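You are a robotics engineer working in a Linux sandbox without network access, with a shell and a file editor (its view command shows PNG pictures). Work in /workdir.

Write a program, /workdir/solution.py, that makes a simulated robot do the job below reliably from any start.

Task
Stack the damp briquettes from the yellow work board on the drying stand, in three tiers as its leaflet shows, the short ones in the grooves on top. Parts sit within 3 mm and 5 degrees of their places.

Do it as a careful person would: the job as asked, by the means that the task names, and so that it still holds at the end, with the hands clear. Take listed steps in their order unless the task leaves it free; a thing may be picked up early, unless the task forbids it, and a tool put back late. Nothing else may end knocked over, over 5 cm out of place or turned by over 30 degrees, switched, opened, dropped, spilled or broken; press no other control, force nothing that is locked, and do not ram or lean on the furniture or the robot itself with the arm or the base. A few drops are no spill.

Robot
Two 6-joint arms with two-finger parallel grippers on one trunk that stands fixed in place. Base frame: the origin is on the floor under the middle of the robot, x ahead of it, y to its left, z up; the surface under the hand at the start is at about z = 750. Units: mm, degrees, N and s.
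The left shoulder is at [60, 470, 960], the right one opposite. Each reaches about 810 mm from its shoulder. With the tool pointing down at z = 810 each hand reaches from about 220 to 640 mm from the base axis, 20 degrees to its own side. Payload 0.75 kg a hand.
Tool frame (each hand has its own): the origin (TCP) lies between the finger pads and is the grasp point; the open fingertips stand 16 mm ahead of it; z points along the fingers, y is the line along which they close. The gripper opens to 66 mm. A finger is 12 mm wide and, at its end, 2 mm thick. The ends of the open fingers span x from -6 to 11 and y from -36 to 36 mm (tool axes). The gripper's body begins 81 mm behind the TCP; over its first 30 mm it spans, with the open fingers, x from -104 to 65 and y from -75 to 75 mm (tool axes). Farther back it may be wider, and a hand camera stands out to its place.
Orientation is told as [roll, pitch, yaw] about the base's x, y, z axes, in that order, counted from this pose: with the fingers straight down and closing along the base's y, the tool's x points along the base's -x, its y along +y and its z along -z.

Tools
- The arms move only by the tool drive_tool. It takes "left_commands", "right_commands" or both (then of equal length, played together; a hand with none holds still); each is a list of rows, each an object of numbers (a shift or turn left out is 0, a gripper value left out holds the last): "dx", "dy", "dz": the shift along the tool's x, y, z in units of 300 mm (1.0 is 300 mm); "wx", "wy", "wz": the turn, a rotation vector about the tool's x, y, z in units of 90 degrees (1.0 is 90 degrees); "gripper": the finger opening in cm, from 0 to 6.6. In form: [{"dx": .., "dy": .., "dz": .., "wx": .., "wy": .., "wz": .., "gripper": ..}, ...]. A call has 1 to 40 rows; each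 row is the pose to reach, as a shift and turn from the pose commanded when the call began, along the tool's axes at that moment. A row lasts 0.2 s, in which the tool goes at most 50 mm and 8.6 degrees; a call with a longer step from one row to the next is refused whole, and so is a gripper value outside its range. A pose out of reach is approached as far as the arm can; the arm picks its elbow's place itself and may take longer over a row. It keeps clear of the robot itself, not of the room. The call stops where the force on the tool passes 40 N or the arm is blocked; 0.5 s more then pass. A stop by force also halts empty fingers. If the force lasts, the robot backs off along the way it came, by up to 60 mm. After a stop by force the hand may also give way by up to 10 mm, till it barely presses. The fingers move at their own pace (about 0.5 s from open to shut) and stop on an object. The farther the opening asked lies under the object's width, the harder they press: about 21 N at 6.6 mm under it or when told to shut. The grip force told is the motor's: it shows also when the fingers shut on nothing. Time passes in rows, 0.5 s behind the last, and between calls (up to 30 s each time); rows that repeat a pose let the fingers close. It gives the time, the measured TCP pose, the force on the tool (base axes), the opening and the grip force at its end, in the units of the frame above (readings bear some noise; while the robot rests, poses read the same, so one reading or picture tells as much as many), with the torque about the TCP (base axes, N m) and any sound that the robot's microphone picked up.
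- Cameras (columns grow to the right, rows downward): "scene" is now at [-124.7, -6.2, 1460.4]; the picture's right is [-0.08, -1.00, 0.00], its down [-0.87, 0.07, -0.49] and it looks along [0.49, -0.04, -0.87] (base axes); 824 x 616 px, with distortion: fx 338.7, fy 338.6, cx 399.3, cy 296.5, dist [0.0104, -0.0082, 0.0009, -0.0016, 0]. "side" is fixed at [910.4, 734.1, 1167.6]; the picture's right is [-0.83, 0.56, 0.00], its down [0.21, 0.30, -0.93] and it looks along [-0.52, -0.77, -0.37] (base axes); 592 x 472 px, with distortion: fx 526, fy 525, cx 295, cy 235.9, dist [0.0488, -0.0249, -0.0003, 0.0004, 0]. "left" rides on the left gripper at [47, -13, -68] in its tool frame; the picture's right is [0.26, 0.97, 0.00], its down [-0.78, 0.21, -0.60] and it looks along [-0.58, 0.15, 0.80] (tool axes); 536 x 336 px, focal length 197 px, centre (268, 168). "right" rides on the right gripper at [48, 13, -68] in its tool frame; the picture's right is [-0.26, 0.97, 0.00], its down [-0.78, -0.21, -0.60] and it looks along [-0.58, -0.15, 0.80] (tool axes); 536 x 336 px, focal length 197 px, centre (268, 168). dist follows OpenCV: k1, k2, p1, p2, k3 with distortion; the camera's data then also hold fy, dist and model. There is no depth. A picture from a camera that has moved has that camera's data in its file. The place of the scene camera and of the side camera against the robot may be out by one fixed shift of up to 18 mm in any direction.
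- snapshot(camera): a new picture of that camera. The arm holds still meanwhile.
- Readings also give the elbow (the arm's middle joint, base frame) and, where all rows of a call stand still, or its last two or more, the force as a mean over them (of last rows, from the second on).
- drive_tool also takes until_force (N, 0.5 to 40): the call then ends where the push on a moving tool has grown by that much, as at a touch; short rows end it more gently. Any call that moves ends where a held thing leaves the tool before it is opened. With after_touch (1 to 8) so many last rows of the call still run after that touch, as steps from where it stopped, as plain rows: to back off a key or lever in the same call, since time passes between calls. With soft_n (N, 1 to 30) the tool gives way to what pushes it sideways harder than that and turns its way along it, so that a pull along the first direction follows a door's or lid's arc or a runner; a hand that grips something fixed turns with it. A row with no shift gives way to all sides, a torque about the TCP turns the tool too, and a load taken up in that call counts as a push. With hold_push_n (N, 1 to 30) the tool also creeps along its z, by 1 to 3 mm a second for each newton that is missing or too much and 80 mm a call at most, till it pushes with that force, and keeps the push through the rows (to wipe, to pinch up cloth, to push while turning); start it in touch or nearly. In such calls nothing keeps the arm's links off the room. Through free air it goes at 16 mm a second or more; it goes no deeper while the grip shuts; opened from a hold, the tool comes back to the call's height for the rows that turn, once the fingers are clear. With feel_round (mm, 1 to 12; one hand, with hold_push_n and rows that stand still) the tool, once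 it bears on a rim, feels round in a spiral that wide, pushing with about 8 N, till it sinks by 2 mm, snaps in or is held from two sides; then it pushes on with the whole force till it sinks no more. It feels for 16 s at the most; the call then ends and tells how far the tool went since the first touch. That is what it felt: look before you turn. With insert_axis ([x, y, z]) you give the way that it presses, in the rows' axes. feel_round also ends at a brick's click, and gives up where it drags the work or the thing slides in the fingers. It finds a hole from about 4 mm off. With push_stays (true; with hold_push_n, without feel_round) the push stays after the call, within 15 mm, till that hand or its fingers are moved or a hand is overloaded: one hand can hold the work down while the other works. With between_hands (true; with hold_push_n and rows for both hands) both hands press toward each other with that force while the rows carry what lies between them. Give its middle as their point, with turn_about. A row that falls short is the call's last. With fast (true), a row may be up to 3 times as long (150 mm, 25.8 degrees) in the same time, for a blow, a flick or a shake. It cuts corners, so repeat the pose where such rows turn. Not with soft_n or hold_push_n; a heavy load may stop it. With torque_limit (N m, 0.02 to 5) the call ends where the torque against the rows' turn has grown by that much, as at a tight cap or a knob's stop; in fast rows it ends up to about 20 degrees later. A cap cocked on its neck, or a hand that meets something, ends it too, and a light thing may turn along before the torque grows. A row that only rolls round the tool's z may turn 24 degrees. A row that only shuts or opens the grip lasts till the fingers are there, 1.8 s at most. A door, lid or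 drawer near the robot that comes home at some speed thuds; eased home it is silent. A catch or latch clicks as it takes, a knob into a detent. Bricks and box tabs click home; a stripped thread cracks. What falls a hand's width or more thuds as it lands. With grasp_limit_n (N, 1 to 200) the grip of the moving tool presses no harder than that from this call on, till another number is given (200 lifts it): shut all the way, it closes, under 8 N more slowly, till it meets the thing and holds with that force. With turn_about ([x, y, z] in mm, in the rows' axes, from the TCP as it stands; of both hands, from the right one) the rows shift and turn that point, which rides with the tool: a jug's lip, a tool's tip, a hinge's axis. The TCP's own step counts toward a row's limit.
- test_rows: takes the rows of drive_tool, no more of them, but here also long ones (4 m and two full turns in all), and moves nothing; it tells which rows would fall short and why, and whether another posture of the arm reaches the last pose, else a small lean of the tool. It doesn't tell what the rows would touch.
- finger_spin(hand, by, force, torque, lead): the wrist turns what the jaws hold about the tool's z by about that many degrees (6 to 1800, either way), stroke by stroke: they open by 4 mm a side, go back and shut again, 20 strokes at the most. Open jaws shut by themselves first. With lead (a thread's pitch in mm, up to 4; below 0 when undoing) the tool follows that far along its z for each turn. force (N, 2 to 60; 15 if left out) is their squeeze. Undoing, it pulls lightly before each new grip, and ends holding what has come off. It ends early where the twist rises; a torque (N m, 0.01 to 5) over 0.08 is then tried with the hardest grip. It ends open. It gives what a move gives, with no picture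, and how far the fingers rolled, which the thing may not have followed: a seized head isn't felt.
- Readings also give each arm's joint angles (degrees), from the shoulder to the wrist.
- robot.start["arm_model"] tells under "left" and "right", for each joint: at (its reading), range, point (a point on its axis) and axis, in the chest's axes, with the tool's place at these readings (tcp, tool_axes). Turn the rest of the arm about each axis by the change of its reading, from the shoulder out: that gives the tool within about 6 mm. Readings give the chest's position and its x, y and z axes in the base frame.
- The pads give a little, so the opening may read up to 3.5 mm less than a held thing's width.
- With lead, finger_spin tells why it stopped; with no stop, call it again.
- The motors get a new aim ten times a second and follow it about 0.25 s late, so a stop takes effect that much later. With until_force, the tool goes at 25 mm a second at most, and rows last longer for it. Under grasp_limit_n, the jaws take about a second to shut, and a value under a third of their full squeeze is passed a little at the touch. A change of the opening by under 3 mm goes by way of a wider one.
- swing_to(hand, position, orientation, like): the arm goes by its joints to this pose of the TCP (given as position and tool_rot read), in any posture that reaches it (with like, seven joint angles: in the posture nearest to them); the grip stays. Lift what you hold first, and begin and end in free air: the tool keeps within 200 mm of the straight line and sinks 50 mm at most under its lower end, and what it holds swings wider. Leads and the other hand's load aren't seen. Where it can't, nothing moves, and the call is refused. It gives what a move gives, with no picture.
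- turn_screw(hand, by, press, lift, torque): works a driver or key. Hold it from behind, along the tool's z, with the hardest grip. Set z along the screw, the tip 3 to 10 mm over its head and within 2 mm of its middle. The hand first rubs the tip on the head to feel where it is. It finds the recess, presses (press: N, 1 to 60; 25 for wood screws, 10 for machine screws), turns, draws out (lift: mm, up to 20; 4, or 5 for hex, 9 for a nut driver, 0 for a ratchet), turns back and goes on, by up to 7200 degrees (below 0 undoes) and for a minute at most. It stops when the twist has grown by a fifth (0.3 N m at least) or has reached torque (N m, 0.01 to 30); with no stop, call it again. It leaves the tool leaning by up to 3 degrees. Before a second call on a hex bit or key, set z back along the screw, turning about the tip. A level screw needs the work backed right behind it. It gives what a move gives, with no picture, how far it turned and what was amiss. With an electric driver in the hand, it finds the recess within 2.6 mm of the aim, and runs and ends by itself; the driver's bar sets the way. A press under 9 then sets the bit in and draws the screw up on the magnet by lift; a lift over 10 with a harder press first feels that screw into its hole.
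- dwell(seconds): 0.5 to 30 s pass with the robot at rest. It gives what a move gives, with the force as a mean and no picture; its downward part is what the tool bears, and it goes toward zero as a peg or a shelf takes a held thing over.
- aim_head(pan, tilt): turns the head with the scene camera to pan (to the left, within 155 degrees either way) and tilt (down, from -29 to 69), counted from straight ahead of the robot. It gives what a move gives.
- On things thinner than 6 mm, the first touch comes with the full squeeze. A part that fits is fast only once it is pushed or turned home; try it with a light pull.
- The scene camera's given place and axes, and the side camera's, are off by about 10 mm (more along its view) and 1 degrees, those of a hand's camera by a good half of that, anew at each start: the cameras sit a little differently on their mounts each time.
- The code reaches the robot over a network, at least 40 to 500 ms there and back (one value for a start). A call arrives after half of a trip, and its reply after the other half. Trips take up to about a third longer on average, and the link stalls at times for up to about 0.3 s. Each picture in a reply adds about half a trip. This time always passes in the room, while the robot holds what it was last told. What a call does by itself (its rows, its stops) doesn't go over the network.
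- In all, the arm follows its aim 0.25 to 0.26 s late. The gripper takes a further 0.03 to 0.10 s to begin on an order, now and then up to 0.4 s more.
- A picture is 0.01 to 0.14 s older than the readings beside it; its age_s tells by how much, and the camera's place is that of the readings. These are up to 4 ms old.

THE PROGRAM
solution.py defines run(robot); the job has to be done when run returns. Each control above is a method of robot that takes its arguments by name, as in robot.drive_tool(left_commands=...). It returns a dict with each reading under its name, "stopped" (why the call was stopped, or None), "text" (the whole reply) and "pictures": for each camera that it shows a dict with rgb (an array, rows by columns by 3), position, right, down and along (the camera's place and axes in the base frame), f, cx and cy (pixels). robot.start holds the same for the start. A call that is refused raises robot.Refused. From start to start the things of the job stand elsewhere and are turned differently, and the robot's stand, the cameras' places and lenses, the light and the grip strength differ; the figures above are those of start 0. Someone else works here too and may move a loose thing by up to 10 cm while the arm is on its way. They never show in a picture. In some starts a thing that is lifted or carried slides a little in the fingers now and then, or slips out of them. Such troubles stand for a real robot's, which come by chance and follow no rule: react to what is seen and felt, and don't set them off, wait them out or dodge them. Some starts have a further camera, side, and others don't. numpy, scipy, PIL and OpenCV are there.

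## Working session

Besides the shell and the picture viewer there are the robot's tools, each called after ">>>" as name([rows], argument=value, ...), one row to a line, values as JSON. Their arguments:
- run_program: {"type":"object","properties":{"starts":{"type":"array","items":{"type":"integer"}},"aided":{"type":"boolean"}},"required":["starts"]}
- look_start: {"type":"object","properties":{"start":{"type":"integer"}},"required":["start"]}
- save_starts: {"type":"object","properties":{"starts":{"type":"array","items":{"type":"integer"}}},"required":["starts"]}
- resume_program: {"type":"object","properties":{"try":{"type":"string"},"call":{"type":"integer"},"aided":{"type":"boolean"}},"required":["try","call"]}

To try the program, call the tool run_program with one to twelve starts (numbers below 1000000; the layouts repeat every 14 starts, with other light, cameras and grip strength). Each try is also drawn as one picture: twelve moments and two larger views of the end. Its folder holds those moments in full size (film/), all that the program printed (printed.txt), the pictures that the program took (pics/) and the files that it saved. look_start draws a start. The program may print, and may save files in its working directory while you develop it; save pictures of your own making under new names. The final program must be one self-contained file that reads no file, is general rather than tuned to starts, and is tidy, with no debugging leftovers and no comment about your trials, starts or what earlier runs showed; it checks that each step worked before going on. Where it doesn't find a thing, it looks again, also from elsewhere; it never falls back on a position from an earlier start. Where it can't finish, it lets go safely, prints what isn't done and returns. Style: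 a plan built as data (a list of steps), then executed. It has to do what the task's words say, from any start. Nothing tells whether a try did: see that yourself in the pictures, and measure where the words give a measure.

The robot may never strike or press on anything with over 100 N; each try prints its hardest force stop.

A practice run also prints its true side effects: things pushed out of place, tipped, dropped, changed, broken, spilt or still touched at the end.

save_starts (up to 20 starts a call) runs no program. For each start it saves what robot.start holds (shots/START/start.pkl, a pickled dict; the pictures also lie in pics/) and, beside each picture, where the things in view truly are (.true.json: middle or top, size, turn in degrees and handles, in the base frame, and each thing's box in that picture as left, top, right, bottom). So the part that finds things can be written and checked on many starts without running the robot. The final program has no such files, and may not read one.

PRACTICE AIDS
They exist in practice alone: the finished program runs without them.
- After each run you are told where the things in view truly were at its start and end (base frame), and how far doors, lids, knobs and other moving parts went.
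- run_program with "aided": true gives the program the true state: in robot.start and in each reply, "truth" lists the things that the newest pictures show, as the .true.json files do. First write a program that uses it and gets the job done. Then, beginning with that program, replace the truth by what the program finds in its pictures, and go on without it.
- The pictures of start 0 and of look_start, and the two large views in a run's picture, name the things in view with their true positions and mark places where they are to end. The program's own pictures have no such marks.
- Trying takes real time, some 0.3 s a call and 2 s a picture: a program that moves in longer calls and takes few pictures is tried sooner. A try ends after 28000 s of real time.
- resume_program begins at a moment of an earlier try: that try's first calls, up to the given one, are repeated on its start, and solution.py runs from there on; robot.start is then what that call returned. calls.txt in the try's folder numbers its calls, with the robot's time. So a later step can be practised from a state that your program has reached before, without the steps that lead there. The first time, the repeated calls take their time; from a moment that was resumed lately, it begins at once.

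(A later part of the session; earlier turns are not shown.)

```bash
cd /workdir; sed -n 330,800p solution.py
```

```text
Edges = namedtuple("Edges", "body row point pixel across sides")


def visible_edges(view, bodies, wanted, pitch=4):
    """Points on those edges of the wanted bodies that should show in the picture."""
    eye, found = view.pose[:3, 3], []
    for number, body in enumerate(bodies):
        if body not in wanted:
            continue
        edges = body.shape.edges
        sight = apply(inverse(body.pose), eye) - edges[:, :3]
        left, right = (sight * edges[:, 6:9]).sum(1) > 0, (sight * edges[:, 9:12]).sum(1) > 0
        rows = np.flatnonzero(np.where(edges[:, 12] > 0, left != right, left | right))
        points = apply(body.pose, edges[rows, :3])
        pixels = view.project(points)
        along = view.project(points + 0.5 * edges[rows, 3:6] @ body.pose[:3, :3].T) - pixels
        across = unit(along)[:, ::-1] * (1, -1)
        good = view.shows(pixels, 3) & ((points - eye) @ view.pose[:3, 2] > 15)
        slant = np.round(np.arctan2(along[:, 1], along[:, 0]) % np.pi / 0.8)
        cells = np.round(pixels / pitch) @ (8.0, 8000.0) + slant
        keep = np.flatnonzero(good)[np.unique(cells[good], return_index=True)[1]]
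        found.append((np.full(len(keep), number), rows[keep], points[keep], pixels[keep], across[keep]))
    number, rows, points, pixels, across = (np.concatenate(column) for column in zip(*found))
    probes = pixels[:, None] + across[:, None] * np.array([-2.5, -0.6, 0.6, 2.5])[:, None]
    distance, material, normal, owner = (a.reshape(len(pixels), 4, *a.shape[1:])
                                         for a in view.cast(bodies, probes.reshape(-1, 2)))
    own_distance = np.linalg.norm(points - eye, axis=1)[:, None]
    hidden = (distance < own_distance - 8 - own_distance / 50)[:, 1:3]
    own = ((owner == number[:, None])[:, 1:3] & ~hidden).any(1) & ~hidden.any(1)
    plain = (material[:, 0] == material[:, 1]) & (material[:, 2] == material[:, 3])
    sides = material[:, 1:3]
    faint = (sides == WOOD).all(1) & ((normal[:, 1] * normal[:, 2]).sum(1) < 0.9)
    faint |= (sides == COAL).all(1) & (owner[:, 1] != owner[:, 2])
    lit = view.sample(view.rgb, probes).max((1, 2)) > view.white / 12
    of_finger = np.array([b.shape.solids[0].material == FINGER for b in bodies])[number]
    usable = np.where(of_finger, (sides == FINGER).any(1), ~np.isin(sides, (NOTHING, FINGER)).any(1))
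    keep = own & plain & usable & lit & ((sides[:, 0] != sides[:, 1]) | faint)
    return Edges(number[keep], rows[keep], points[keep], pixels[keep], across[keep], sides[keep])


def edge_evidence(view, edges, span):
    """Across each edge point: how much each pixel looks like that edge, and where the edge then lies."""
    offsets = np.arange(-span - 3, span + 4)
    pixels = edges.pixel[:, None] + edges.across[:, None] * offsets[:, None]
    rgb = view.sample(view.rgb, pixels)
    tint = tint_of(rgb)

    def rise(a):
        return (a[:, 4:-2] + a[:, 5:-1] - a[:, 2:-4] - a[:, 1:-5]) / 2

    before, after = edges.sides.T
    expected = TINT[after] - TINT[before]
    strength = (rise(tint) * expected[:, None]).sum(-1) / ((expected ** 2).sum(1)[:, None] + 1e-9)
    middle = (tint[:, 5:-1] + tint[:, 1:-5] - (TINT[after] + TINT[before])[:, None]) / 2
    strength *= np.exp(-(middle ** 2).sum(-1) / (2 * 0.11 ** 2))
    any_change = np.minimum(np.hypot(rise(np.log(rgb.sum(-1) + 30)) * 1.5, np.linalg.norm(rise(tint), axis=-1) * 3), 0.35)
    strength = np.maximum(strength, any_change * ((before == after) | (before == WOOD) | (after == WOOD))[:, None])
    light = rgb.max(-1) / view.white + 0.01
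    coloured = np.linalg.norm(tint - TINT[COAL], axis=-1) / (0.075 + 0.008 / light)
    for material, unlike in ((COAL, np.maximum(coloured, light / 0.55)), (FINGER, (light / 0.42) ** 2)):
        outward = (before == material) * 1.0 - (after == material)
        change = rise(np.log(unlike.clip(0.6, 1.8))) * outward[:, None]
        strength[outward != 0] = np.maximum(change, strength * (material == COAL))[outward != 0]
    strength = np.tanh(np.maximum(strength, 0) * 1.5) * view.shows(pixels, 1)[:, 3:-3]

    contrast = rgb[:, 6:] - rgb[:, :-6]
    slopes = np.stack([((rgb[:, k + 1:rgb.shape[1] - 5 + k] - rgb[:, k:rgb.shape[1] - 6 + k]) * contrast).sum(-1)
                       for k in range(6)], -1)
    slopes = np.maximum(slopes, 0) ** 2 + 1e-6
    exact = offsets[3:-3] + slopes @ (np.arange(6) - 2.5) / slopes.sum(-1)
    return strength, exact


def pixel_rates(view, edges, frame):
    """How far each edge point moves across itself for each mm and degree of a step in that frame."""
    local = apply(inverse(view.pose), edges.point)
    lateral = edges.across * view.f / local[:, 2:]
    pull = np.c_[lateral, -(lateral * local[:, :2]).sum(1) / local[:, 2]] @ view.pose[:3, :3].T @ frame[:3, :3]
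    return np.c_[pull, np.radians(np.cross(apply(inverse(frame), edges.point), pull))]


def best_guess(strength, rates, span, tries=1500):
    """The step (in standard deviations), of many drawn at random, that lays the most edge points on edges."""
    rng, lines = np.random.default_rng(0), np.arange(len(rates))[:, None]
    mean = np.zeros(6)
    for shrink, blur in ((1.0, max(3.0, span / 7)), (0.4, max(2.0, span / 14)), (0.15, 1.2)):
        wide = cv2.GaussianBlur(strength.astype(np.float32), (0, 1), blur)
        steps = mean + shrink * rng.standard_normal((tries, 6))
        steps[0] = mean
        index = np.round(rates @ steps.T).astype(int) + span
        score = (wide[lines, np.clip(index, 0, 2 * span)] * (np.abs(index - span) <= span)).mean(0)
        mean = steps[np.argmax(score * np.exp(-0.01 * (steps ** 2).sum(1)))]
    return mean


def align(view, bodies, doubt, pivot):
    """The rough step of the camera, in the frame pivot, that lays the bodies' coloured areas on their colours."""
    pixels = np.mgrid[0:view.limits[0]:9, 0:view.limits[1]:9].reshape(2, -1).T
    distance, material, _, _ = view.cast(bodies, pixels)
    areas = [(view.likeness(m) * (view.likeness(COAL) < 0),
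              view.pose[:3, 3] + view.rays(pixels[material == m]) * distance[material == m, None])
             for m in (BLUE, WOOD, YELLOW, ORANGE) if (material == m).any()]
    rng, root = np.random.default_rng(0), np.linalg.cholesky(doubt)
    mean, spread = np.zeros(6), np.eye(6)
    for blur in (6, 5, 4, 3, 2, 2):
        draws = rng.multivariate_normal(mean, spread, 600)
        back = pivot @ inverse(step_pose(draws @ root.T)) @ inverse(pivot)
        score = -4 * (draws ** 2).sum(1)
        for image, points in areas:
            seen = view.project(apply(back, points))
            score += (view.sample(cv2.GaussianBlur(image, (0, 0), blur), seen) * view.shows(seen)).sum(1)
        best = draws[np.argsort(-score)[:40]]
        mean, spread = best.mean(0), 1.5 * np.cov(best.T)
    return root @ mean


def fit(view, bodies, wanted, doubt=None, pivot=None, riders=(), spans=(14, 6, 4)):
    """Move the camera and the wanted bodies that have slack till their edges match the picture.

    The camera steps in the frame pivot, as far as the covariance doubt allows, and the riders go with it.
    Each wanted body is told the share of its edge points that found an edge.
    Returns the camera's step and its covariance."""
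    movers = [b for b in wanted if b.slack is not None]
    roots = [np.zeros((6, 6)) if doubt is None else np.linalg.cholesky(doubt + 1e-8 * np.eye(6))]
    roots += [np.diag(b.slack) for b in movers]
    total, normal = np.zeros(6 * len(roots)), np.eye(6 * len(roots))
    pivot = view.pose if pivot is None else pivot
    for body in wanted:
        body.support, body.seen = 0.0, 0
    for span in spans:
        edges = visible_edges(view, bodies, wanted)
        if len(edges.body) < 6:
            break
        strength, exact = edge_evidence(view, edges, span)
        rides = np.isin(edges.body, [bodies.index(b) for b in riders])
        rates = [-pixel_rates(view, edges, pivot) * ~rides[:, None]]
        rates += [pixel_rates(view, edges, b.pose @ b.pivot) * (edges.body == bodies.index(b))[:, None] for b in movers]
        rates, step = np.hstack([r @ root for r, root in zip(rates, roots)]), np.zeros(len(total))
        for block in range(0, len(total), 6) if span > 8 else ():
            part = slice(block, block + 6)
            rows = np.flatnonzero(np.abs(rates[:, part]).sum(1) > 0.3)
            if len(rows) > 5:
                moved = np.round(rates[rows] @ step).astype(int)[:, None] + np.arange(2 * span + 1)
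                seen = np.take_along_axis(strength[rows], np.clip(moved, 0, 2 * span), 1)
                step[part] = best_guess(seen, rates[rows, part], span)
        offsets, lines = np.arange(-span, span + 1), np.arange(len(rates))
        for width in (3.5, 2.5, 2.0, 1.5) if span > 4 else (2.0, 1.5, 1.2):
            predicted = rates @ step
            pick = (strength ** 2 * np.exp(-(offsets - predicted[:, None]) ** 2 / (8 * width ** 2))).argmax(1)
            wish, trust = exact[lines, pick], strength[lines, pick]
            weight = trust ** 2 / (1 + ((wish - predicted) / width) ** 2) ** 2 / 4
            normal = rates.T @ (rates * weight[:, None]) + np.eye(len(total))
            step = np.linalg.solve(normal, rates.T @ (weight * wish) - total)
        total += step
        carried = pivot @ step_pose(roots[0] @ step[:6]) @ inverse(pivot)
        view.pose, pivot = carried @ view.pose, carried @ pivot
        for body in riders:
            body.pose = carried @ body.pose
        for k, body in enumerate(movers, 1):
            body.pose = body.pose @ body.pivot @ step_pose(roots[k] @ step[6 * k:6 * k + 6]) @ inverse(body.pivot)
        matched = (trust > 0.3) & (np.abs(wish - rates @ step) < 2)
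        for body in wanted:
            votes = (edges.body == bodies.index(body)) * np.where(edges.sides[:, 0] == edges.sides[:, 1], 0.4, 1)
            body.seen = float(votes.sum())
            body.support = float(votes @ matched / body.seen) if body.seen else 0.0
    return roots[0] @ total[:6], roots[0] @ inverse(normal)[:6, :6] @ roots[0].T


def choose(view, bodies, part, rivals, spans=(10, 5, 4), lead=0.0):
    """Let a fitted part take the shape and pose of a rival, if the picture bears that out better by this lead."""
    def score(body):
        return (2 * body.support - 1) * body.seen

    for rival in rivals:
        fit(view, [b for b in bodies if b is not part] + [rival], [rival], spans=spans)
    best = max(rivals, key=score)
    if score(best) > score(part) + lead:
        part.shape, part.pose, part.support, part.seen = best.shape, best.pose, best.support, best.seen


# ---------------------------------------------------------------- searching a picture for shapes

Find = namedtuple("Find", "score fill crowd shape pose")


def window(image, low, shape):
    """A part of an image, filled up with zeros where it sticks out."""
    move = np.float32([[1, 0, -low[0]], [0, 1, -low[1]]])
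    return cv2.warpAffine(image, move, (int(shape[1]), int(shape[0])), flags=cv2.INTER_NEAREST)


def blank(view, image, body, grow=1):
    """Count the pixels of a body as unknown."""
    patch, low = view.outline(body.shape, body.pose)
    image[window(cv2.dilate(patch, None, iterations=grow), -low, image.shape) > 0] = 0


class Template:
    """The outline of a shape at a pose, to be slid over the picture by up to reach mm."""

    def __init__(self, view, shape, place, reach):
        self.view, self.shape, self.pose = view, shape, place
        self.middle = apply(place, shape.corners.mean(0))
        steps = view.project(self.middle + np.array([0 * X, X, Y]))
        steps = steps[1:] - steps[0]
        self.slide = np.ceil(reach * np.abs(steps).max(0)).astype(int).clip(1, 150)
        self.pixel_area = (size(self.middle - view.pose[:3, 3]) / view.f[0]) ** 2
        inside, self.low = view.outline(shape, place)
        self.inside = inside.astype(np.float32)
        self.rim = cv2.dilate(self.inside, None, iterations=2) - self.inside

    def best(self, image):
        height, width = self.inside.shape
        area = window(image, self.low - self.slide, (height, width) + 2 * self.slide[::-1])
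        _, score, _, (column, row) = cv2.minMaxLoc(cv2.matchTemplate(area, self.inside - self.rim, cv2.TM_CCORR))
        under = area[row:row + height, column:column + width]
        fill, crowd = ((under * part).sum() / (part.sum() + 1) for part in (self.inside, self.rim))
        pixel = self.view.project(self.middle) + (column, row) - self.slide
        moved = self.view.onto(pixel[None], self.middle[2])[0] - self.middle
        return Find(score * self.pixel_area, fill, crowd, self.shape, shifted(self.pose, moved))


def search(view, image, guesses, reach, least_fill):
    """Explain what the image marks by shapes near the guesses (shape, pose), the best match first."""
    templates = [Template(view, shape, place, reach) for shape, place in guesses]
    found, before = [], -1
    while templates and len(found) > before:
        before, scores = len(found), np.array([t.best(image).score for t in templates])
        while scores.max() > 0:
            k = scores.argmax()
            find = templates[k].best(image)
            if find.score < scores[k] - 1e-3:
                scores[k] = find.score
            elif find.fill < least_fill or find.crowd > 0:
                scores[k] = 0
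            else:
                found.append(Template(view, find.shape, find.pose, 8).best(image))
                blank(view, image, found[-1])
    return found


def blob_middles(view, image, height):
    """The middles of the patches that the image marks, at that height, the largest first."""
    marked = cv2.morphologyEx((image > 0).astype(np.uint8), cv2.MORPH_CLOSE, np.ones((9, 9), np.uint8))
    _, _, stats, middles = cv2.connectedComponentsWithStats(cv2.erode(marked, None))
    order = 1 + np.argsort(-stats[1:, cv2.CC_STAT_AREA])
    return view.onto(middles[order], height)


def find_one(view, image, shape, height, headings, near, within):
    """The best match of a large flat-standing shape to one of the largest marked patches near a point."""
    finds, lift = [], shape.corners.mean(0)
    for middle in [m for m in blob_middles(view, image, height + lift[2]) if size(m[:2] - near[:2]) < within][:3]:
        places = [pose(middle - turn(Z, a) @ lift, turn(Z, a)) for a in headings]
        find = max((Template(view, shape, p, 60).best(image) for p in places), key=lambda f: f.score)
        for spread in (6, 2):
            places = [find.pose @ turned(Z, a) for a in np.linspace(-spread, spread, 5)]
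            find = max((Template(view, shape, p, 20).best(image) for p in places), key=lambda f: f.score)
        finds.append(find)
    return max(finds, key=lambda f: f.score, default=None)


class Grain:
    """The mottled surface of a held briquette. It stays put in the hand's pictures unless the briquette slides."""

    REACH = 14

    def __init__(self, view, part, fingers):
        patch, low = view.outline(part.shape, part.pose)
        mask = cv2.erode(patch, np.ones((15, 15), np.uint8)).astype(np.float32)
        mask = window(mask, -low, view.rgb.shape)
        for body in fingers:
            blank(view, mask, body, grow=6)
        self.low, self.mask = low, window(mask, low, patch.shape)
        self.pattern = window(self.of(view), low, patch.shape)

    @staticmethod
    def of(view):
        light = np.log(view.rgb.sum(-1) + 30)
        return (cv2.GaussianBlur(light, (0, 0), 1) - cv2.GaussianBlur(light, (0, 0), 3)).clip(-0.04, 0.04)

    def has_moved(self, view):
        area = window(self.of(view), self.low - self.REACH, np.add(self.mask.shape, 2 * self.REACH))
        match = np.nan_to_num(cv2.matchTemplate(area, self.pattern, cv2.TM_CCORR_NORMED, mask=self.mask))
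        return size(np.subtract(cv2.minMaxLoc(match)[3], self.REACH)) > 2.5


# ---------------------------------------------------------------- an arm's kinematics, and the errors of its readings

STRAIGHTEST = 16.0     # the elbow stays bent by at least this much
END_ROOM = 0.4         # and each joint this far from the ends of its range
JOINT_AXES = np.array([Z, Y, Y, Z, Y, Z])


class Linkage:
    """Waist, shoulder, elbow and a three-joint wrist. With all joints at zero the arm would point straight up."""

    def __init__(self, start, hand):
        model = start["arm_model"][hand]
        real = [i for i, axis in enumerate(model["axis"]) if any(axis)]
        chest = pose(start["chest position"], np.array(start["chest axes"], float).T)
        _, self.shoulder, elbow, _, wrist, _ = apply(chest, np.array(model["point"])[real])
        tool = chest @ pose(model["tcp"], np.array(model["tool_axes"]).T)
        self.upper, self.fore, self.hand = size(elbow - self.shoulder), size(wrist - elbow), size(tool[:3, 3] - wrist)
        zeros = (self.solve(tool) - np.array(model["at"])[real]) * JOINT_AXES[:, 1]
        self.low, self.high = np.array(model["range"])[real].T + zeros

    def links(self, joints):
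        """The pose of the far end of each link. The last one is the tool's."""
        T, links = pose(self.shoulder), []
        for k, length in enumerate((0, self.upper, self.fore, 0, 0, self.hand)):
            T = T @ turned(JOINT_AXES[k], joints[..., k]) @ pose(length * Z)
            links.append(T)
        return links

    def forward(self, joints):
        return self.links(joints)[-1]

    def solve(self, T, straightest=0.0):
        """The joints for a pose of the tool. Where that is too far, the wrist stops short of it."""
        x, y, z = np.moveaxis(T[..., :3, 3] - self.hand * T[..., :3, 2] - self.shoulder, -1, 0)
        cosine = (x * x + y * y + z * z - self.upper ** 2 - self.fore ** 2) / (2 * self.upper * self.fore)
        waist, elbow = np.arctan2(y, x), np.arccos(np.clip(cosine, -1, np.cos(np.radians(straightest))))
        shoulder = (np.arctan2(np.hypot(x, y), z)
                    - np.arctan2(self.fore * np.sin(elbow), self.upper + self.fore * np.cos(elbow)))
        M = turn(Y, -np.degrees(shoulder + elbow)) @ turn(Z, -np.degrees(waist)) @ T[..., :3, :3]
        wrist = (np.arctan2(M[..., 1, 2], M[..., 0, 2]), np.arccos(np.clip(M[..., 2, 2], -1, 1)),
                 np.arctan2(M[..., 2, 1], -M[..., 2, 0]))
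        return np.degrees(np.stack([waist, shoulder, elbow, *wrist], -1))

    def spare(self, joints):
        """How far the joint nearest to an end of its range is from that end."""
        return np.minimum(joints - self.low, self.high - joints).min(-1)

    @staticmethod
    def loads(joints):
        """How hard gravity turns each joint, as a share of the most that it could."""
        _, shoulder, elbow, roll, pitch, _ = np.moveaxis(np.radians(joints), -1, 0)
        out, up = np.sin(shoulder + elbow), np.cos(shoulder + elbow)
        return np.stack([0 * out, (np.sin(shoulder) + out) / 2, out, -out * np.sin(roll) * np.sin(pitch),
                         out * np.cos(roll) * np.cos(pitch) + up * np.sin(pitch), 0 * out], -1)

    def divide(self, corners, mm, degrees):
        """Postures from the first to the last of these, in steps of the tool no longer than that."""
        path = [corners[0]]
        for a, b in zip(corners[:-1], corners[1:]):
            tools = self.forward(np.linspace(a, b, 9))
            steps = np.linalg.norm(step_between(tools[:-1], tools[1:]).reshape(-1, 2, 3), axis=-1)
            path += list(np.linspace(a, b, 2 + int(8 * (steps / (mm, degrees)).max()))[1:])


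class Calibration:
    """Where the tool truly is in the world for given joint readings, learnt from pictures by a Kalman filter."""

    SPREAD = np.array([0.7, 0.7, 0.5, 1.6, 1.8, 2.6,       # the joints' zeros
                       0.0, 0.3, 0.9, 1.1, 1.0, 0.0,       # how far they give under load
                       15., 15., 6.0, 0.5, 0.5, 1.0,       # the robot against the world frame, about MIDDLE
                       0.8, 0.8, 0.8, 0.3, 0.3, 0.3,       # the tool against the wrist
                       0.9, 0.9, 0.9, 0.2, 0.2, 0.2])      # the rest, which holds only nearby
    MIDDLE = pose((400, 0, BOARD_TOP))

    def __init__(self, linkage):
        self.linkage, self.errors, self.doubt = linkage, np.zeros(30), np.diag(self.SPREAD ** 2)

    def split(self, errors):
        zeros, give, base, hand, rest = np.split(errors, 5, -1)
        return zeros, give, self.MIDDLE @ step_pose(base) @ inverse(self.MIDDLE), step_pose(hand + rest)

    def links(self, joints, errors=None):
        zeros, give, base, hand = self.split(self.errors if errors is None else errors)
        links = [base @ T for T in self.linkage.links(joints + zeros + give * self.linkage.loads(joints))]
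        return links[:-1] + [links[-1] @ hand]

    def forward(self, joints, errors=None):
        return self.links(joints, errors)[-1]

    def solve(self, T):
        zeros, give, base, hand = self.split(self.errors)
        bent = self.linkage.solve(inverse(base) @ T @ inverse(hand), STRAIGHTEST + zeros[2] + give[2]) - zeros
        return bent - give * self.linkage.loads(bent - give * self.linkage.loads(bent))

    def rates(self, joints):
        """How the tool steps along its own axes for a unit of each error."""
        nudged = self.forward(joints, self.errors + np.eye(30) * 1e-3)
        return step_of(inverse(self.forward(joints)) @ nudged).T / 1e-3

    def tool_doubt(self, joints):
        rates = self.rates(joints)
        return rates @ self.doubt @ rates.T

    def correct(self, joints, step, doubt_left):
        """Take in that the tool was seen that step away from where it was believed to be."""
        before = self.tool_doubt(joints)
        gain = self.doubt @ self.rates(joints).T @ inverse(before)
        self.errors = self.errors + gain @ step
        self.doubt = self.doubt - gain @ (before - doubt_left) @ gain.T

    def age(self, mm):
        """The tool has gone so far, and what held nearby fades."""
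        keep = np.r_[np.ones(24), np.full(6, np.exp(-mm / 300))]
        fresh = 1 - keep ** 2 + np.r_[np.zeros(24), np.full(6, 0.05)]
        self.errors, self.doubt = self.errors * keep, self.doubt * np.outer(keep, keep) + np.diag(fresh * self.SPREAD ** 2)


# ---------------------------------------------------------------- driving an arm

ROW_KEYS, ROW_UNITS = ("dx", "dy", "dz", "wx", "wy", "wz"), np.array([300, 300, 300, 90, 90, 90])
OPEN = 66.0
BLOCKED = 11.0     # mm that a hand may fall short in free air
# A joint's reading less its aim, after turning forward and after turning back: unloaded, and the rise at full load.
LAGS = np.array([[-0.15, -0.25, -0.3, -0.15, -0.2, -0.15], [0.15, -0.1, 0.25, 0.15, 0.2, 0.15]])
SAGS = np.array([[0, 0.8, 0.4, 0.5, 0.25, 0], [0, 2.7, 0.6, 0.5, 0.25, 0]])
LAG_SPREAD = np.array([0.3, 0.8, 0.7, 0.6, 0.6, 0.5])


class Arm:
    """One arm, with its camera and what it holds. Friction is met by aiming each joint past its goal."""

    def __init__(self, robot, name):
        self.robot, self.name = robot, name
        self.linkage = Linkage(robot.start, name)
        self.calibration = Calibration(self.linkage)
        self.lags = LAGS.copy()
        self.held = self.in_hand = self.grip_used = self.grain = self.joints = None
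        self.mishaps = []     # poses of the tool that led to trouble
        self.read(robot.start)
        self.aim = self.linkage.forward(self.joints)
        self.mount = inverse(self.aim) @ View(robot.start["pictures"][name]).pose

    @property
    def tool(self):
        return self.calibration.forward(self.joints)

    def fingers(self):
        return [Body(FINGERS[side], self.tool @ pose(Y * side * self.width / 2)) for side in (-1, 1)]

    def reaches(self, T):
        joints = self.calibration.solve(T)
        return self.linkage.spare(joints) > END_ROOM and size(step_between(self.calibration.forward(joints), T)[:3]) < 1.5

    def read(self, reply):
        axes = Rotation.from_euler("xyz", reply[self.name + "_tool_rot"], degrees=True).as_matrix() @ DOWN
        reading = pose(reply[self.name + "_position"], axes)
        if self.joints is not None:
            step = step_between(self.linkage.forward(self.joints), reading)
            self.calibration.age(size(step[:3]) + 3 * size(step[3:]))
        self.joints, self.width = self.linkage.solve(reading), reply[self.name + "_gripper_width"]
        if self.held is not None:
            self.held.pose = self.tool @ self.in_hand
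            if self.width < 5:
                self.held = None

    def send(self, aims, opening=None, **options):
        """Run through these poses, given as the robot would read them. Tells why it was stopped, if it was."""
        rows = [dict(zip(ROW_KEYS, map(float, step / ROW_UNITS))) for step in step_of(inverse(self.aim) @ aims)]
        if opening is not None:
            rows[0]["gripper"] = min(opening, OPEN) / 10
        reply = self.robot.drive_tool(**{self.name + "_commands": rows}, **options)
        self.aim = aims[-1]
        self.read(reply)
        return reply["stopped"]

    def aim_for(self, joints, sense=0):
        """What to aim at so that the joints come to rest there, turning forward (1), back (-1) or left at ease (0)."""
        forward, back = self.lags + SAGS * self.linkage.loads(joints)
        return joints - (forward + back) / 2 - sense * (forward - back) / 2

    def take_aim(self):
        """Make the pose that the robot commands known again. Only for free air."""
```

```bash
cd /workdir; sed -n 800,1330p solution.py
```

```text
        """Make the pose that the robot commands known again. Only for free air."""
        aim = self.linkage.forward(self.aim_for(self.joints))
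        angles = Rotation.from_matrix(aim[:3, :3] @ DOWN).as_euler("xyz", degrees=True)
        with contextlib.suppress(self.robot.Refused):
            self.read(self.robot.swing_to(hand=self.name, position=aim[:3, 3].tolist(), orientation=angles.tolist()))
            self.aim = aim

    def follow(self, aims, opening=None, **options):
        """Run through these aims for the joints. After a stop, rise clear and give up."""
        aims, held = self.linkage.divide([self.linkage.solve(self.aim), *aims], 48, 8.3)[1:], self.held
        for part in np.array_split(aims, 1 + len(aims) // 21):
            stopped = self.send(self.linkage.forward(part), opening, **options)
            stopped = stopped or (self.held is not held and "its fingers are empty")
            if stopped:
                self.aim = self.linkage.forward(self.joints)
                self.send(shifted(self.aim, np.outer([25, 50], Z)))
                self.take_aim()
                raise Trouble(f"the {self.name} arm was stopped: {stopped}")

    def drive(self, path, opening=None, free=True):
        """Lead the joints through these postures. In free air, learn how far they lag behind their aims."""
        path = np.clip(path, self.linkage.low + END_ROOM, self.linkage.high - END_ROOM)
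        steps = np.diff([self.joints, *path], axis=0)
        if np.abs(steps).max() > 45:
            raise Trouble(f"the {self.name} wrist would flip over")
        sense, aims = np.zeros(6), []
        for joints, step in zip(path, steps):
            sense = np.where(np.abs(step) > 0.01, np.sign(step), sense)
            aims.append(self.aim_for(joints, sense))
        self.follow(aims + aims[-1:], opening)
        if np.abs(self.joints - path[-1]).max() > 5:
            self.take_aim()
            raise Trouble(f"the {self.name} arm did not get where it was sent")
        if free:
            surprise = (self.joints - path[-1]) * np.abs(sense)
            self.lags += surprise * np.where([sense > 0, sense < 0], 0.35, 0.1)
            self.lags = self.lags.clip(LAGS - LAG_SPREAD, LAGS + LAG_SPREAD)

    def travel(self, corners, opening=None):
        """Go through these postures, easing off at the end."""
        path = self.linkage.divide([self.joints, *corners], 42, 7.5)
        self.drive([*path[1:-1], *(path[-1] + (path[-2] - path[-1]) * share for share in (0.35, 0.08, 0))], opening)

    def glide(self, T, pace=10.0, free=True):
        """Go to a pose in a straight line, pace mm a row."""
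        here = self.tool
        step = step_of(inverse(here) @ T)
        rows = 1 + int(max(size(step[:3]), 3 * size(step[3:])) / pace)
        shares = np.r_[np.arange(1, rows), rows - 0.25, rows] / rows
        self.drive(self.calibration.solve(here @ step_pose(np.outer(shares, step))), free=free)

    def close_in(self, T):
        """Glide to a pose near other things. If one of them holds the hand up, draw back and give up."""
        start = self.tool
        self.glide(T)
        if size(step_between(self.tool, T)[:3]) > BLOCKED:
            self.glide(start @ pose(-15 * Z), free=False)
            raise Trouble(f"something is in the way of the {self.name} hand")

    def settle(self, T, tolerance, tries=3):
        """Trim the pose till it is within the tolerance of T, sparing the joints with most friction."""
        for _ in range(tries):
            miss = step_between(self.tool, T) / tolerance
            if np.abs(miss).max() <= 1:
                return
            ease = np.array([1.0, 0.4, 0.4, 1.0, 1.0, 1.0])
            nudged = self.calibration.forward(self.joints + np.diag(ease) * 1e-3)
            rates = (step_between(self.tool, nudged) / 1e-3 / tolerance).T
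            change = ease * np.linalg.solve(rates.T @ rates + 0.5 * np.eye(6), rates.T @ miss)
            self.drive([self.joints + np.where(np.abs(change) > 0.025, change, 0)])

    def grip(self, opening, force=200):
        """Move the fingers, with the joints left at ease."""
        self.follow([self.aim_for(self.joints)] * (3 if opening else 6), opening, grasp_limit_n=force)

    def snapshot(self):
        view = View(self.robot.snapshot(camera=self.name)["pictures"][self.name])
        view.pose = self.tool @ self.mount
        return view


# ---------------------------------------------------------------- what lies where

COUNTS = {LONG: 12, SHORT: 3, RAIL: 4}
ON_FEET = np.eye(4)
ON_SIDE = pose((0, -35, 13), turn(X, -90))       # a rail that lies on its side, in the frame of its footprint
FLAT = np.array([5, 5, 0.01, 0.01, 0.01, 3])     # slack of a thing that can only slide about
SEARCHED_MARGIN = 190                            # parts are looked for up to this far off the board


def upright(body):
    """Whether a part rests the way it is to be stacked."""
    return body.pose[2, 2] > 0.9 if body.shape is RAIL else abs(body.pose[2, 0]) < 0.5


class World:
    """The fixtures and the parts, as far as they have been seen."""

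    def __init__(self, view):
        yellow, orange = view.likeness(YELLOW), view.likeness(ORANGE)
        board = find_one(view, np.maximum(yellow, 0) - np.maximum(orange, 0), BOARD, BOARD_TOP,
                         range(-90, 90, 10), near=np.array([450, 0]), within=400)
        if board is None or board.fill < 0.15:
            raise Trouble("the work board is not in view")
        self.board, self.platform = Body(BOARD, board.pose), Body(PLATFORM, pose())
        self.table, self.stand = Body(TABLE, self.find_table(view)), Body(STAND, self.find_stand(view))
        self.clutter, self.parts = [], []
        self.last_seen = {shape: [] for shape in COUNTS}     # where parts were before they went missing
        self.mirages = []                                    # where a closer look showed nothing
        for _ in range(2):
            self.level(view, (24, 10, 5), 2.5)
            self.clutter = self.find_clutter(view)
        self.survey(view)
        self.level(view, (5, 4), 1)

    @property
    def bodies(self):
        return [self.stand, self.board, self.table, self.platform] + self.clutter + self.parts

    def loose(self, shape=None):
        return [p for p in self.parts if p.place is None and shape in (None, p.shape)]

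    def missing(self, shape):
        return COUNTS[shape] - sum(p.shape is shape for p in self.parts)

    def forget(self, part):
        self.parts.remove(part)
        self.last_seen[part.shape].append(part.at)

    def find_table(self, view):
        """The middle of the table's near edge, or of where the table begins to show."""
        edges = self.board.pose @ pose([(-BOARD_HALF[0] - x, 0, TABLE_TOP - BOARD_TOP) for x in range(0, 200, 4)])
        lines = view.project(apply(edges, np.outer(range(-300, 301, 20), Y)))
        bare = (view.sample(view.likeness(ORANGE), lines) > 0).mean(1) > 0.15
        return edges[np.flatnonzero(bare).max(initial=0)]

    def find_stand(self, view):
        image = np.maximum(view.likeness(BLUE), 0) - np.maximum(view.likeness(YELLOW), 0)
        stand = find_one(view, image, STAND, BOARD_TOP, range(-180, 0, 10), near=self.board.at, within=250)
        if stand is None or stand.fill < 0.1:
            raise Trouble("the drying stand is not in view")
        return stand.pose

    def level(self, view, spans, scale):
        """Set the camera's height and tilt by the board and what stands on it."""
        self.board.slack = self.stand.slack = FLAT * scale
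        self.give_slack(self.parts)
        fit(view, self.bodies, [self.stand, self.board] + self.parts, np.diag([0, 0, 6, 0.6, 0.6, 0]) ** 2 * scale ** 2,
            pose(self.board.at), spans=spans)
        self.board.slack = self.stand.slack = None
        self.table.pose = self.find_table(view)

    def find_clutter(self, view):
        """The leaflet, and a bin at each end of the board where there is no bare table."""
        clutter, orange = [], view.likeness(ORANGE)
        for side in (-1, 1):
            strip = apply(self.board.pose, [(x, side * (BOARD_HALF[1] + y), -9) for x in range(-150, 151, 30)
                                            for y in (40, 70, 100)])
            if (view.sample(orange, view.project(strip)[None]) > 0).mean() < 0.1:
                clutter.append(Body(BIN, self.board.pose @ pose((0, side * (BOARD_HALF[1] + 160), TABLE_TOP - BOARD_TOP))))
        white = view.likeness(WHITE)
        white[:] = np.maximum(white, 0) - np.maximum(orange, 0) * 2
        leaflet = find_one(view, white, LEAFLET, TABLE_TOP, range(-60, 61, 10), near=self.board.at, within=900)
        return clutter + ([Body(LEAFLET, leaflet.pose)] if leaflet is not None and leaflet.fill > 0.4 else [])

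    def over_board(self, points, margin=0.0):
        return (np.abs(apply(inverse(self.board.pose), points)[..., :2]) < BOARD_HALF + margin).all(-1)

    def resting(self, shape, spot, angle, stance=ON_FEET):
        """The pose of a part that rests on the board, on the table or across the board's edge."""
        along = np.array([-PEG_AT, PEG_AT]) if shape is RAIL else np.linspace(-1, 1, 9) * shape.corners[:, 0].max()
        level = pose((*spot[:2], 0), turn(Z, angle))
        ground = np.where(self.over_board(apply(level, np.outer(along, X))), BOARD_TOP, TABLE_TOP)
        slopes = np.linspace(-0.25, 0.25, 51)
        heights = (ground - np.outer(slopes, along)).max(1) + np.abs(slopes)
        k = heights.argmin()
        lean = pose((0, 0, heights[k] + (0 if shape is RAIL else RADIUS)), turn(Y, -np.degrees(slopes[k])))
        return level @ lean @ stance

    def give_slack(self, parts):
        """Loose parts may slide; at the board's edge they may also lean."""
        for part in parts:
            corners = apply(part.pose, part.shape.hull.corners)
            at_edge = self.over_board(corners, 6).any() and not self.over_board(corners).all()
            rise, lean = (2.5, 4) if at_edge or self.on_stand(part) else (0.4, 0.4)
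            part.pivot = pose()
            if self.camouflaged(part):
                part.slack = np.array([1, 1, 0.3, 0.01, 0.3, 1])
            elif part.place is not None:
                part.slack = np.array([0.7, 0.7, 0.7, 0.5, 0.3, 0.3] if part.shape is RAIL else [2, 2, 0.5, 0.01, 0.5, 2])
            elif part.shape is not RAIL:
                part.slack = np.array([4, 4, rise, 0.01, lean, 4])
            elif upright(part):
                part.slack = np.array([4, 4, rise, lean, lean / 4, 2])
            else:
                part.slack = np.array([4, rise, 4, lean + 2, 2, lean / 4])
        return parts

    def unexplained(self, view, material, others):
        """Where the picture shows this material, other than on things that are known."""
        image = view.likeness(material)
        for body in others:
            if body.shape not in (BOARD, TABLE):
                blank(view, image, body)
        return image

    def spots(self, view, image, height, pitch):
        """Points of a grid over the work area round which the image marks something."""
        far = BOARD_HALF + SEARCHED_MARGIN
        grid = np.mgrid[-far[0]:far[0]:pitch, -far[1]:far[1]:pitch].reshape(2, -1).T
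        grid = apply(self.board.pose, np.c_[grid, np.full(len(grid), height)])
        pixels = view.project(grid[:, None] + np.mgrid[-4:5, -4:5, 0:1].reshape(3, -1).T * pitch / 8)
        solid = cv2.erode((image > 0).astype(np.float32), None)
        return grid[(view.sample(solid, pixels) * view.shows(pixels)).sum(1) > 2]

    def settled(self, view, find, stance):
        """A found part, moved along the line of sight to where it can rest."""
        middle = find.shape.corners.mean(0)
        pixel = view.project(apply(find.pose, middle))[None]
        above = apply(stance, middle)[2] + (0 if find.shape is RAIL else RADIUS)
        spot = view.onto(pixel, BOARD_TOP + above)[0]
        if not self.over_board(spot):
            spot = view.onto(pixel, TABLE_TOP + above)[0]
        spot -= turn(Z, heading(find.pose)) @ apply(stance, middle)
        return Body(find.shape, self.resting(find.shape, spot, heading(find.pose), stance))

    def on_stand(self, part):
        """Whether a part lies on the stand or on the stack, in its place or not."""
        return (np.abs(apply(inverse(self.stand.pose), part.at)[:2]) < STAND.corners[:, :2].max(0)).all()

    def camouflaged(self, part):
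        """Whether a part is a short one on the stack. Dark on dark, it has few true edges and many false ones."""
        return part.shape is SHORT and self.on_stand(part)

    def borne_out(self, part):
        """Whether the last close look showed a part where it is believed to be."""
        return part.support > (0.37 if self.camouflaged(part) else 0.53)

    def in_work_area(self, points):
        beyond = np.maximum(np.abs(apply(inverse(self.board.pose), points)[..., :2]) - BOARD_HALF, 0)
        return (np.linalg.norm(beyond, axis=-1) < SEARCHED_MARGIN) & (apply(inverse(self.table.pose), points)[..., 0] > 0)

    def has_room(self, part):
        """Whether a part would not stick deep in something that is known."""
        others = [b for b in self.bodies if b is not part and b.shape not in (BOARD, TABLE, LEAFLET)]
        return (gaps(apply(part.pose, part.shape.probes), others) < -4).mean() < 0.08

    def admit(self, view, finds, stances, covers, least_support):
        """Fit new finds to the picture's edges, each in the stance that suits it best, and keep those that match."""
        new = [self.settled(view, find, stances[0]) for find in finds]
        if new:
            fit(view, self.bodies + covers + new, self.give_slack(new), spans=(10, 5, 4))
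        for part, find in zip(new, finds):
            if len(stances) > 1:
                twins = [self.settled(view, find, stance) for stance in stances]
                choose(view, self.bodies + covers, part, self.give_slack(twins))
                part.twins = [twin.pose for twin in twins]
            doubted = any(size(part.at - spot) < 20 for spot in self.mirages)
            clear = part.support > least_support and part.seen > (40 if doubted else 8)
            if clear and self.in_work_area(part.at) and self.has_room(part):
                self.parts.append(part)

    def discover(self, view, shapes, material, headings, stances, covers):
        """Add the parts of these shapes that the picture shows and that are not yet known."""
        image = self.unexplained(view, material, self.bodies + covers)
        guesses = [(shape, self.resting(shape, spot, angle, stances[0]))
                   for spot in self.spots(view, image, RADIUS, 70) for shape in shapes for angle in headings]
        self.admit(view, search(view, image, guesses, 40, 0.45), stances, covers, 0.62 if material == WOOD else 0.75)

    def discover_standing_rails(self, view, covers):
        """Add a rail between each two pegs, dark reddish spots on wood, that have wood between them."""
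        wood = self.unexplained(view, WOOD, self.bodies + covers)
        width = int(22 * view.f[0] / size(view.pose[:3, 3] - self.stand.at)) | 1
        green, disc = view.rgb[..., 1], cv2.getStructuringElement(cv2.MORPH_ELLIPSE, (width, width))
        dip = cv2.GaussianBlur(cv2.morphologyEx(green, cv2.MORPH_CLOSE, disc) - green, (0, 0), width / 8)
        marked = (dip == cv2.dilate(dip, disc)) & (dip > 0.3 * green) & (tint_of(view.rgb)[..., 0] > 0.07)
        marked &= cv2.blur(np.maximum(view.likeness(WOOD), 0), (width, width)) > 0.15
        pegs = view.onto(np.argwhere(marked)[:, ::-1], BOARD_TOP + TIER + 5)
        templates = []
        for a, b in itertools.combinations(pegs[self.in_work_area(pegs)], 2):
            if abs(size(b - a) - 2 * PEG_AT) < 12:
                angle = np.degrees(np.arctan2(b[1] - a[1], b[0] - a[0]))
                templates.append(Template(view, RAIL, pose((a + b) / 2 - (TIER + 5) * Z, turn(Z, angle)), 3))
        finds = []
        while templates and len(finds) <= self.missing(RAIL):
            find = max((t.best(wood) for t in templates), key=lambda f: f.score)
            if find.fill < 0.1:
                break
            finds.append(find)
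            blank(view, wood, find, grow=0)
            templates = [t for t in templates if np.abs(apply(inverse(find.pose), t.pose[:3, 3])[:2] / (200, 22)).max() > 1]
        self.admit(view, finds, [ON_FEET], covers, 0.55)

    def survey(self, view, covers=(), held=()):
        """Follow the loose parts, forget those that are gone, and add those that are new."""
        loose, covers = [p for p in self.loose() if not self.on_stand(p) and p not in held], list(covers)
        if loose:
            fit(view, self.bodies + covers, self.give_slack(loose), spans=(6, 4))
        for part in loose:
            if part.support < 0.45 and part.seen > 8:
                self.forget(part)
        self.add_new(view, covers)

    def add_new(self, view, covers):
        if self.missing(RAIL) > 0:
            self.discover_standing_rails(view, covers)
        if self.missing(RAIL) > 0:
            self.discover(view, [RAIL], WOOD, range(-180, 180, 6), [ON_SIDE, ON_FEET], covers)
        self.discover(view, [LONG, SHORT], COAL, range(-90, 90, 12), [ON_FEET], covers)


# ---------------------------------------------------------------- ways to hold a part

# The tool's pose in the part's frame and the fingers' widths, shut and open. Only a firm grip will do for stacking.
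Grip = namedtuple("Grip", "pose width opening cost firm", defaults=[True])
PITCHES, ROLLS = range(-60, 61, 15), (0, -12, 12)
RELEASE_ROOM = 8.0                                 # how far the fingers open to let go
GRAZE = {BOARD: 2.2, TABLE: 2.2, RAIL: 2, LONG: 6, SHORT: 6}     # a finger may be aimed so far into these; they give


def grip_pose(point, axes, ahead):
    """The tool with the middle line of its fingers through a point, which lies so far ahead of the TCP."""
    return pose(point, axes @ DOWN) @ pose((-3.8, 0, -ahead))


def side_grips(shifts, cost=0.0):
    """Grips round a briquette. The shallower ones let the hand lean farther sideways, and so reach farther."""
    styles = [(roll, pitch, ahead, opening, extra + abs(roll) / 20) for roll in ROLLS for pitch in PITCHES
              for ahead, opening, extra in ((5, 48, 0), (9, 45, 1), (13, 42, 4))]
    styles += [(side * roll, pitch, ahead, 41, extra) for side in (-1, 1) for pitch in range(-24, 25, 6)
               for roll, ahead, extra in ((10, 15, 12), (10, 17, 15), (6.5, 17.5, 16))]
    return [Grip(grip_pose(X * shift, turn(X, roll) @ turn(Y, pitch), ahead), 2 * RADIUS, opening,
                 cost + (pitch / 50) ** 2 + (shift / (17 if ahead < 15 else 8)) ** 2 + extra, ahead < 15)
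            for shift in shifts for roll, pitch, ahead, opening, extra in styles]


def end_grips():
    """Grips on the two ends of a short briquette."""
    return [Grip(grip_pose(0 * X, turn(X, roll) @ turn(Z, 90), 6), 52, OPEN, 0) for roll in ROLLS]


def beam_grips():
    """Grips on a rail's beam: flat on a tooth, or, to reach farther, leaning on two edges in a notch."""
    flat = [Grip(grip_pose((x, 0, 52), turn(Y, pitch), ahead), 14, opening, (pitch / 50) ** 2 + (x / 35) ** 2 + extra)
            for x in (-NOTCH_PITCH, 0, NOTCH_PITCH) for pitch in PITCHES
            for ahead, opening, extra in ((3, 32, 0), (7, 23, 4))]
    return flat + [Grip(grip_pose((x, 0, 51), turn(X, roll) @ turn(Y, pitch), 2), 17.5, 40, 4 + (pitch / 50) ** 2, False)
                   for x in (-NOTCH_PITCH / 2, NOTCH_PITCH / 2) for pitch in PITCHES[1:-1] for roll in (-36, 36)]


def leg_grips():
    """Grips on a rail's leg from under the beam. With these a rail can be turned about its length."""
    return [Grip(grip_pose((PEG_AT, -np.sign(lean) * 3, 20), turn(X, lean) @ turn(Z, spin), 6), 26, 42, 8, False)
            for lean in (-135, -115, -90, -55, -45, 45, 55, 90, 115, 135) for spin in (-90, 90)]


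GRIPS = {LONG: side_grips((-30, -15, 0, 15, 30)),
         SHORT: end_grips() + side_grips((0,), 3),
         RAIL: beam_grips() + leg_grips()}

# A briquette has twelve flat sides and must come to rest on one, so these turns leave it as it is. The first two, a rail.
TURNS = np.array([turned(Z, flip) @ turned(X, roll) for roll in (0, -30, 30, -60, 60) for flip in (0, 180)])
GROOVE_ROLL = 15     # rolled by half a side, a short one bears on its neighbours' edges and does not wedge them apart

# ---------------------------------------------------------------- keeping clear of things

FINGER_POINTS = np.vstack([np.linspace(s.corners[:4], s.corners[4:], 5).reshape(-1, 3) for s in FINGERS[1].solids[:2]]
                          + [[(x, y, z) for x in (-25, 22) for y in (10, 34) for z in (-55, -75)]])
HAND_BALLS = np.array([(x, y, -96, 19) for x in (-16, 16) for y in (-58, -29, 0, 29, 58)]
                      + [(-83, 0, -108, 29), (-50, 0, -112, 25), (52, 0, -75, 26), (0, 0, -135, 36), (0, 0, -180, 42)])


def finger_points(tools, openings):
    points = FINGER_POINTS + Y * np.asarray(openings)[..., None, None] / 2
    return apply(tools, np.concatenate([points, points * (1, -1, 1)], -2))


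def arm_balls(arm, joints):
    """Middles and radii of balls that cover the gripper's body and the arm, for each posture."""
    shoulder, elbow, wrist, _, _, tool = arm.calibration.links(joints)
    limbs = [np.linspace(a[:, :3, 3], b[:, :3, 3], 9, axis=1)[:, 1:] for a, b in ((shoulder, elbow), (elbow, wrist))]
    return np.concatenate([apply(tool, HAND_BALLS[:, :3]), *limbs], 1), np.r_[HAND_BALLS[:, 3], np.full(16, 36)]


def least_gaps(points, bodies, radii=0.0):
    """For each row of points, the least gap."""
    radii = np.broadcast_to(radii, points.shape[:2]).ravel()
    return gaps(points.reshape(-1, 3), bodies, radii, enough=25.0).reshape(points.shape[:2]).min(1)


def hand_points(arm, joints, opening):
    """Points on the fingers and on what they hold, for each posture."""
    tools = arm.calibration.forward(joints)
    held = [] if arm.held is None else [apply(tools @ arm.in_hand, arm.held.shape.probes)]
    return np.concatenate([finger_points(tools, opening)] + held, 1)


def clearance(arm, joints, opening, bodies):
    """For each posture, how far the arm and what it holds are from these bodies."""
    middles, radii = arm_balls(arm, joints)
    return np.minimum(least_gaps(hand_points(arm, joints, opening), bodies), least_gaps(middles, bodies, radii))


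def room_below(part, bodies):
    """How far a part could sink before it meets something."""
    drops, others = np.arange(0, 400, 0.5), [b for b in bodies if b is not part]
    return drops[np.argmax(least_gaps(apply(shifted(part.pose, -np.outer(drops, Z)), part.shape.probes), others) < 0)]


def strain(arm, joints):
    """How awkward postures are: endless beyond the joints' ranges."""
    _, _, elbow, roll, pitch, spin = np.moveaxis(joints, -1, 0)
    spare = arm.linkage.spare(joints)
    cost = (np.maximum(58 - elbow, 0) / 18) ** 2 + (np.maximum(35 - pitch, 0) / 12) ** 2
    cost += (np.maximum(8 - spare, 0) / 4) ** 2 + (roll / 70) ** 2 + (spin / 150) ** 2
    return np.where((spare > 1) & (elbow > STRAIGHTEST + 3) & (pitch > 14) & (np.abs(roll) < 110), cost, np.inf)


def squint(arm, tools):
    """How poorly the hand's camera looks down on the work from these poses."""
    return (np.maximum(np.degrees(np.arccos(-(tools @ arm.mount)[:, 2, 2])) - 40, 0) / 12) ** 2


def wariness(arm, tools):
    """How much these poses resemble those that led to trouble."""
    scale = np.array([40, 40, 40, 30, 30, 30])
    return sum(3 * np.exp(-((step_between(T, tools) / scale) ** 2).sum(-1)) for T in arm.mishaps if len(tools))


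def crowding(arm, tools, openings, bodies):
    """How cramped it is to come to each pose along the fingers. These may graze the ground or a loose part."""
    count, tools = len(tools), (tools[:, None] @ pose(np.outer([0, -12, -30, -60], Z))).reshape(-1, 4, 4)
    middles, radii = arm_balls(arm, arm.calibration.solve(tools))
    gap = least_gaps(middles, bodies, radii).reshape(count, -1).min(1)
    cost = np.where(gap > 4, np.maximum(14 - gap, 0) / 5, np.inf)
    points = finger_points(tools, np.repeat(openings, 4)).reshape(count, -1, 3)
    leasts = [-GRAZE.get(b.shape, -1) if b.place is None else 1 for b in bodies]
    for least in sorted(set(leasts)):
        left = np.isfinite(cost)
        gap = least_gaps(points[left], [b for b, its in zip(bodies, leasts) if its == least])
        cost[left] += np.where(gap > least, 0.6 * np.maximum(4 - gap, 0), np.inf)
    return cost


def detours(arm, goal):
    """Pairs of postures to go by on the way to the goal: first straight above both ends, then anywhere near them."""
    def raised(joints, height):
        return arm.calibration.solve(shifted(arm.calibration.forward(joints), height * Z)) if height else joints

    for up, down in sorted(itertools.product((0, 30, 60, 100, 150, 210), repeat=2), key=sum):
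        yield raised(arm.joints, up), raised(goal, down)
    rng = np.random.default_rng(0)
    for share in np.linspace(0.3, 1, 200):
        aside = rng.normal((0, -15, 0, 0, 10, 0), (15, 10, 10, 0, 10, 0), (2, 6)) * share * rng.integers(2, size=(2, 1))
        yield np.array([arm.joints, goal]) + aside


def route(arm, goal, bodies, opening, margin=14.0):
    """Postures that lead clear of everything to the goal posture, as low as may be."""
    best, best_lack = None, 6.0
    for first, second in detours(arm, goal):
        corners = np.array([arm.joints, first, second, goal])
        spare = arm.linkage.spare(corners)
        if corners[1:3, 4].min() < 10 or corners[1:3, 2].min() < STRAIGHTEST - 2 or spare.min() < min(3, *spare[::3]):
            continue
        path = arm.linkage.divide(corners, 18, 6)
        gap, moves = clearance(arm, path, opening, bodies), np.diff(hand_points(arm, path, opening), axis=0)
        gone = np.r_[0, np.linalg.norm(moves, axis=-1).max(1).cumsum()]
        lack = (np.minimum(margin, np.minimum(gap[0] + gone / 8, gap[-1] + (gone[-1] - gone) / 8)) - gap).max()
        if lack < 1.5:
            return corners[1:]
        if lack < best_lack:
            best, best_lack = corners[1:], lack
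    if best is None:
        raise Trouble(f"the {arm.name} arm has no free way")
    return best


def viewpoint(arm, point, distance, bodies):
    """An easy posture, well clear of everything, in which the hand's camera sees a point from about that distance."""
    aside = unit(np.cross(Z, arm.linkage.shoulder - point))
    leans, yaws, extras = np.mgrid[0:50:5, -90:91:30, 0:161:40].reshape(3, -1)
    tools = pose(point) @ turned(aside, leans) @ turned(Z, yaws) @ pose(np.outer(distance + extras, Z), DOWN)
    joints = arm.calibration.solve(tools)
    cost = strain(arm, joints) + (leans / 25) ** 2 + extras / 15
    cost[clearance(arm, joints, OPEN, bodies) < 24] = np.inf
    if not np.isfinite(cost.min()):
        raise Trouble(f"the {arm.name} hand's camera cannot be brought there")
    return joints[cost.argmin()]


# ---------------------------------------------------------------- choosing part, hand, grip and stopovers

Hold = namedtuple("Hold", "arm grip turn target")     # the tool is at the target's pose @ turn @ grip.pose
STOPOVER_COST = 4.0
LET_FALL = 7.0                                        # mm; for a part that sits too badly in the hand to be set down


class Options:
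    """What it costs to have each hand, with each grip and turn, at each of some resting poses."""

    def __init__(self, targets, ways, bodies, most_roll, raised=0):
        self.targets, self.ways, self.bodies = targets, ways, bodies
        in_groove = any(t.shape is SHORT and t.place is not None for t in targets)
        self.turns = turned(X, GROOVE_ROLL * in_groove) @ TURNS[:2 + 4 * int(most_roll / 25)]
        self.grips = self.turns @ np.array([grip.pose for _, grip in ways])[:, None]
        self.openings = np.array([grip.opening for _, grip in ways])
        own = np.zeros(self.grips.shape[:2]) + np.array([grip.cost / 2 for _, grip in ways])[:, None]
        if most_roll:
            roll = np.degrees(np.arctan2(self.grips[..., 1, 2], -self.grips[..., 2, 2]))
            lowest = finger_points(self.grips, self.openings[:, None])[..., 2].min(-1) + raised
            own += np.where((np.abs(roll) < most_roll) & (lowest > -RADIUS - GRAZE[BOARD]), (roll / 25) ** 2, np.inf)
        self.cost = np.tile(own, (len(targets), 1, 1))
        self.cost[np.outer([t.place is not None for t in targets], [not grip.firm for _, grip in ways]) > 0] = np.inf
        for arm in {arm for arm, _ in ways}:
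            its = np.isfinite(own) & self.ways_of(arm)
            for cost, target in zip(self.cost, targets):
                tools = target.pose @ self.grips[its]
                awkward = strain(arm, arm.calibration.solve(tools))
                cost[its] += wariness(arm, tools) + (awkward if target.place is None else 2 * awkward + squint(arm, tools))
        self.known, self.best = np.zeros(self.cost.shape, bool), self.cost.min(2)

    def ways_of(self, arm):
        return np.array([[a is arm] for a, _ in self.ways])

    def hold(self, target, way):
        return Hold(*self.ways[way], self.turns[self.cost[target, way].argmin()], self.targets[target])

    def confirm(self, target, way):
        """Whether the cost of a way is final. If not, add what it costs to get the hand in, also for the next best."""
        arm, body, cost, known = self.ways[way][0], self.targets[target], self.cost[target], self.known[target]
```

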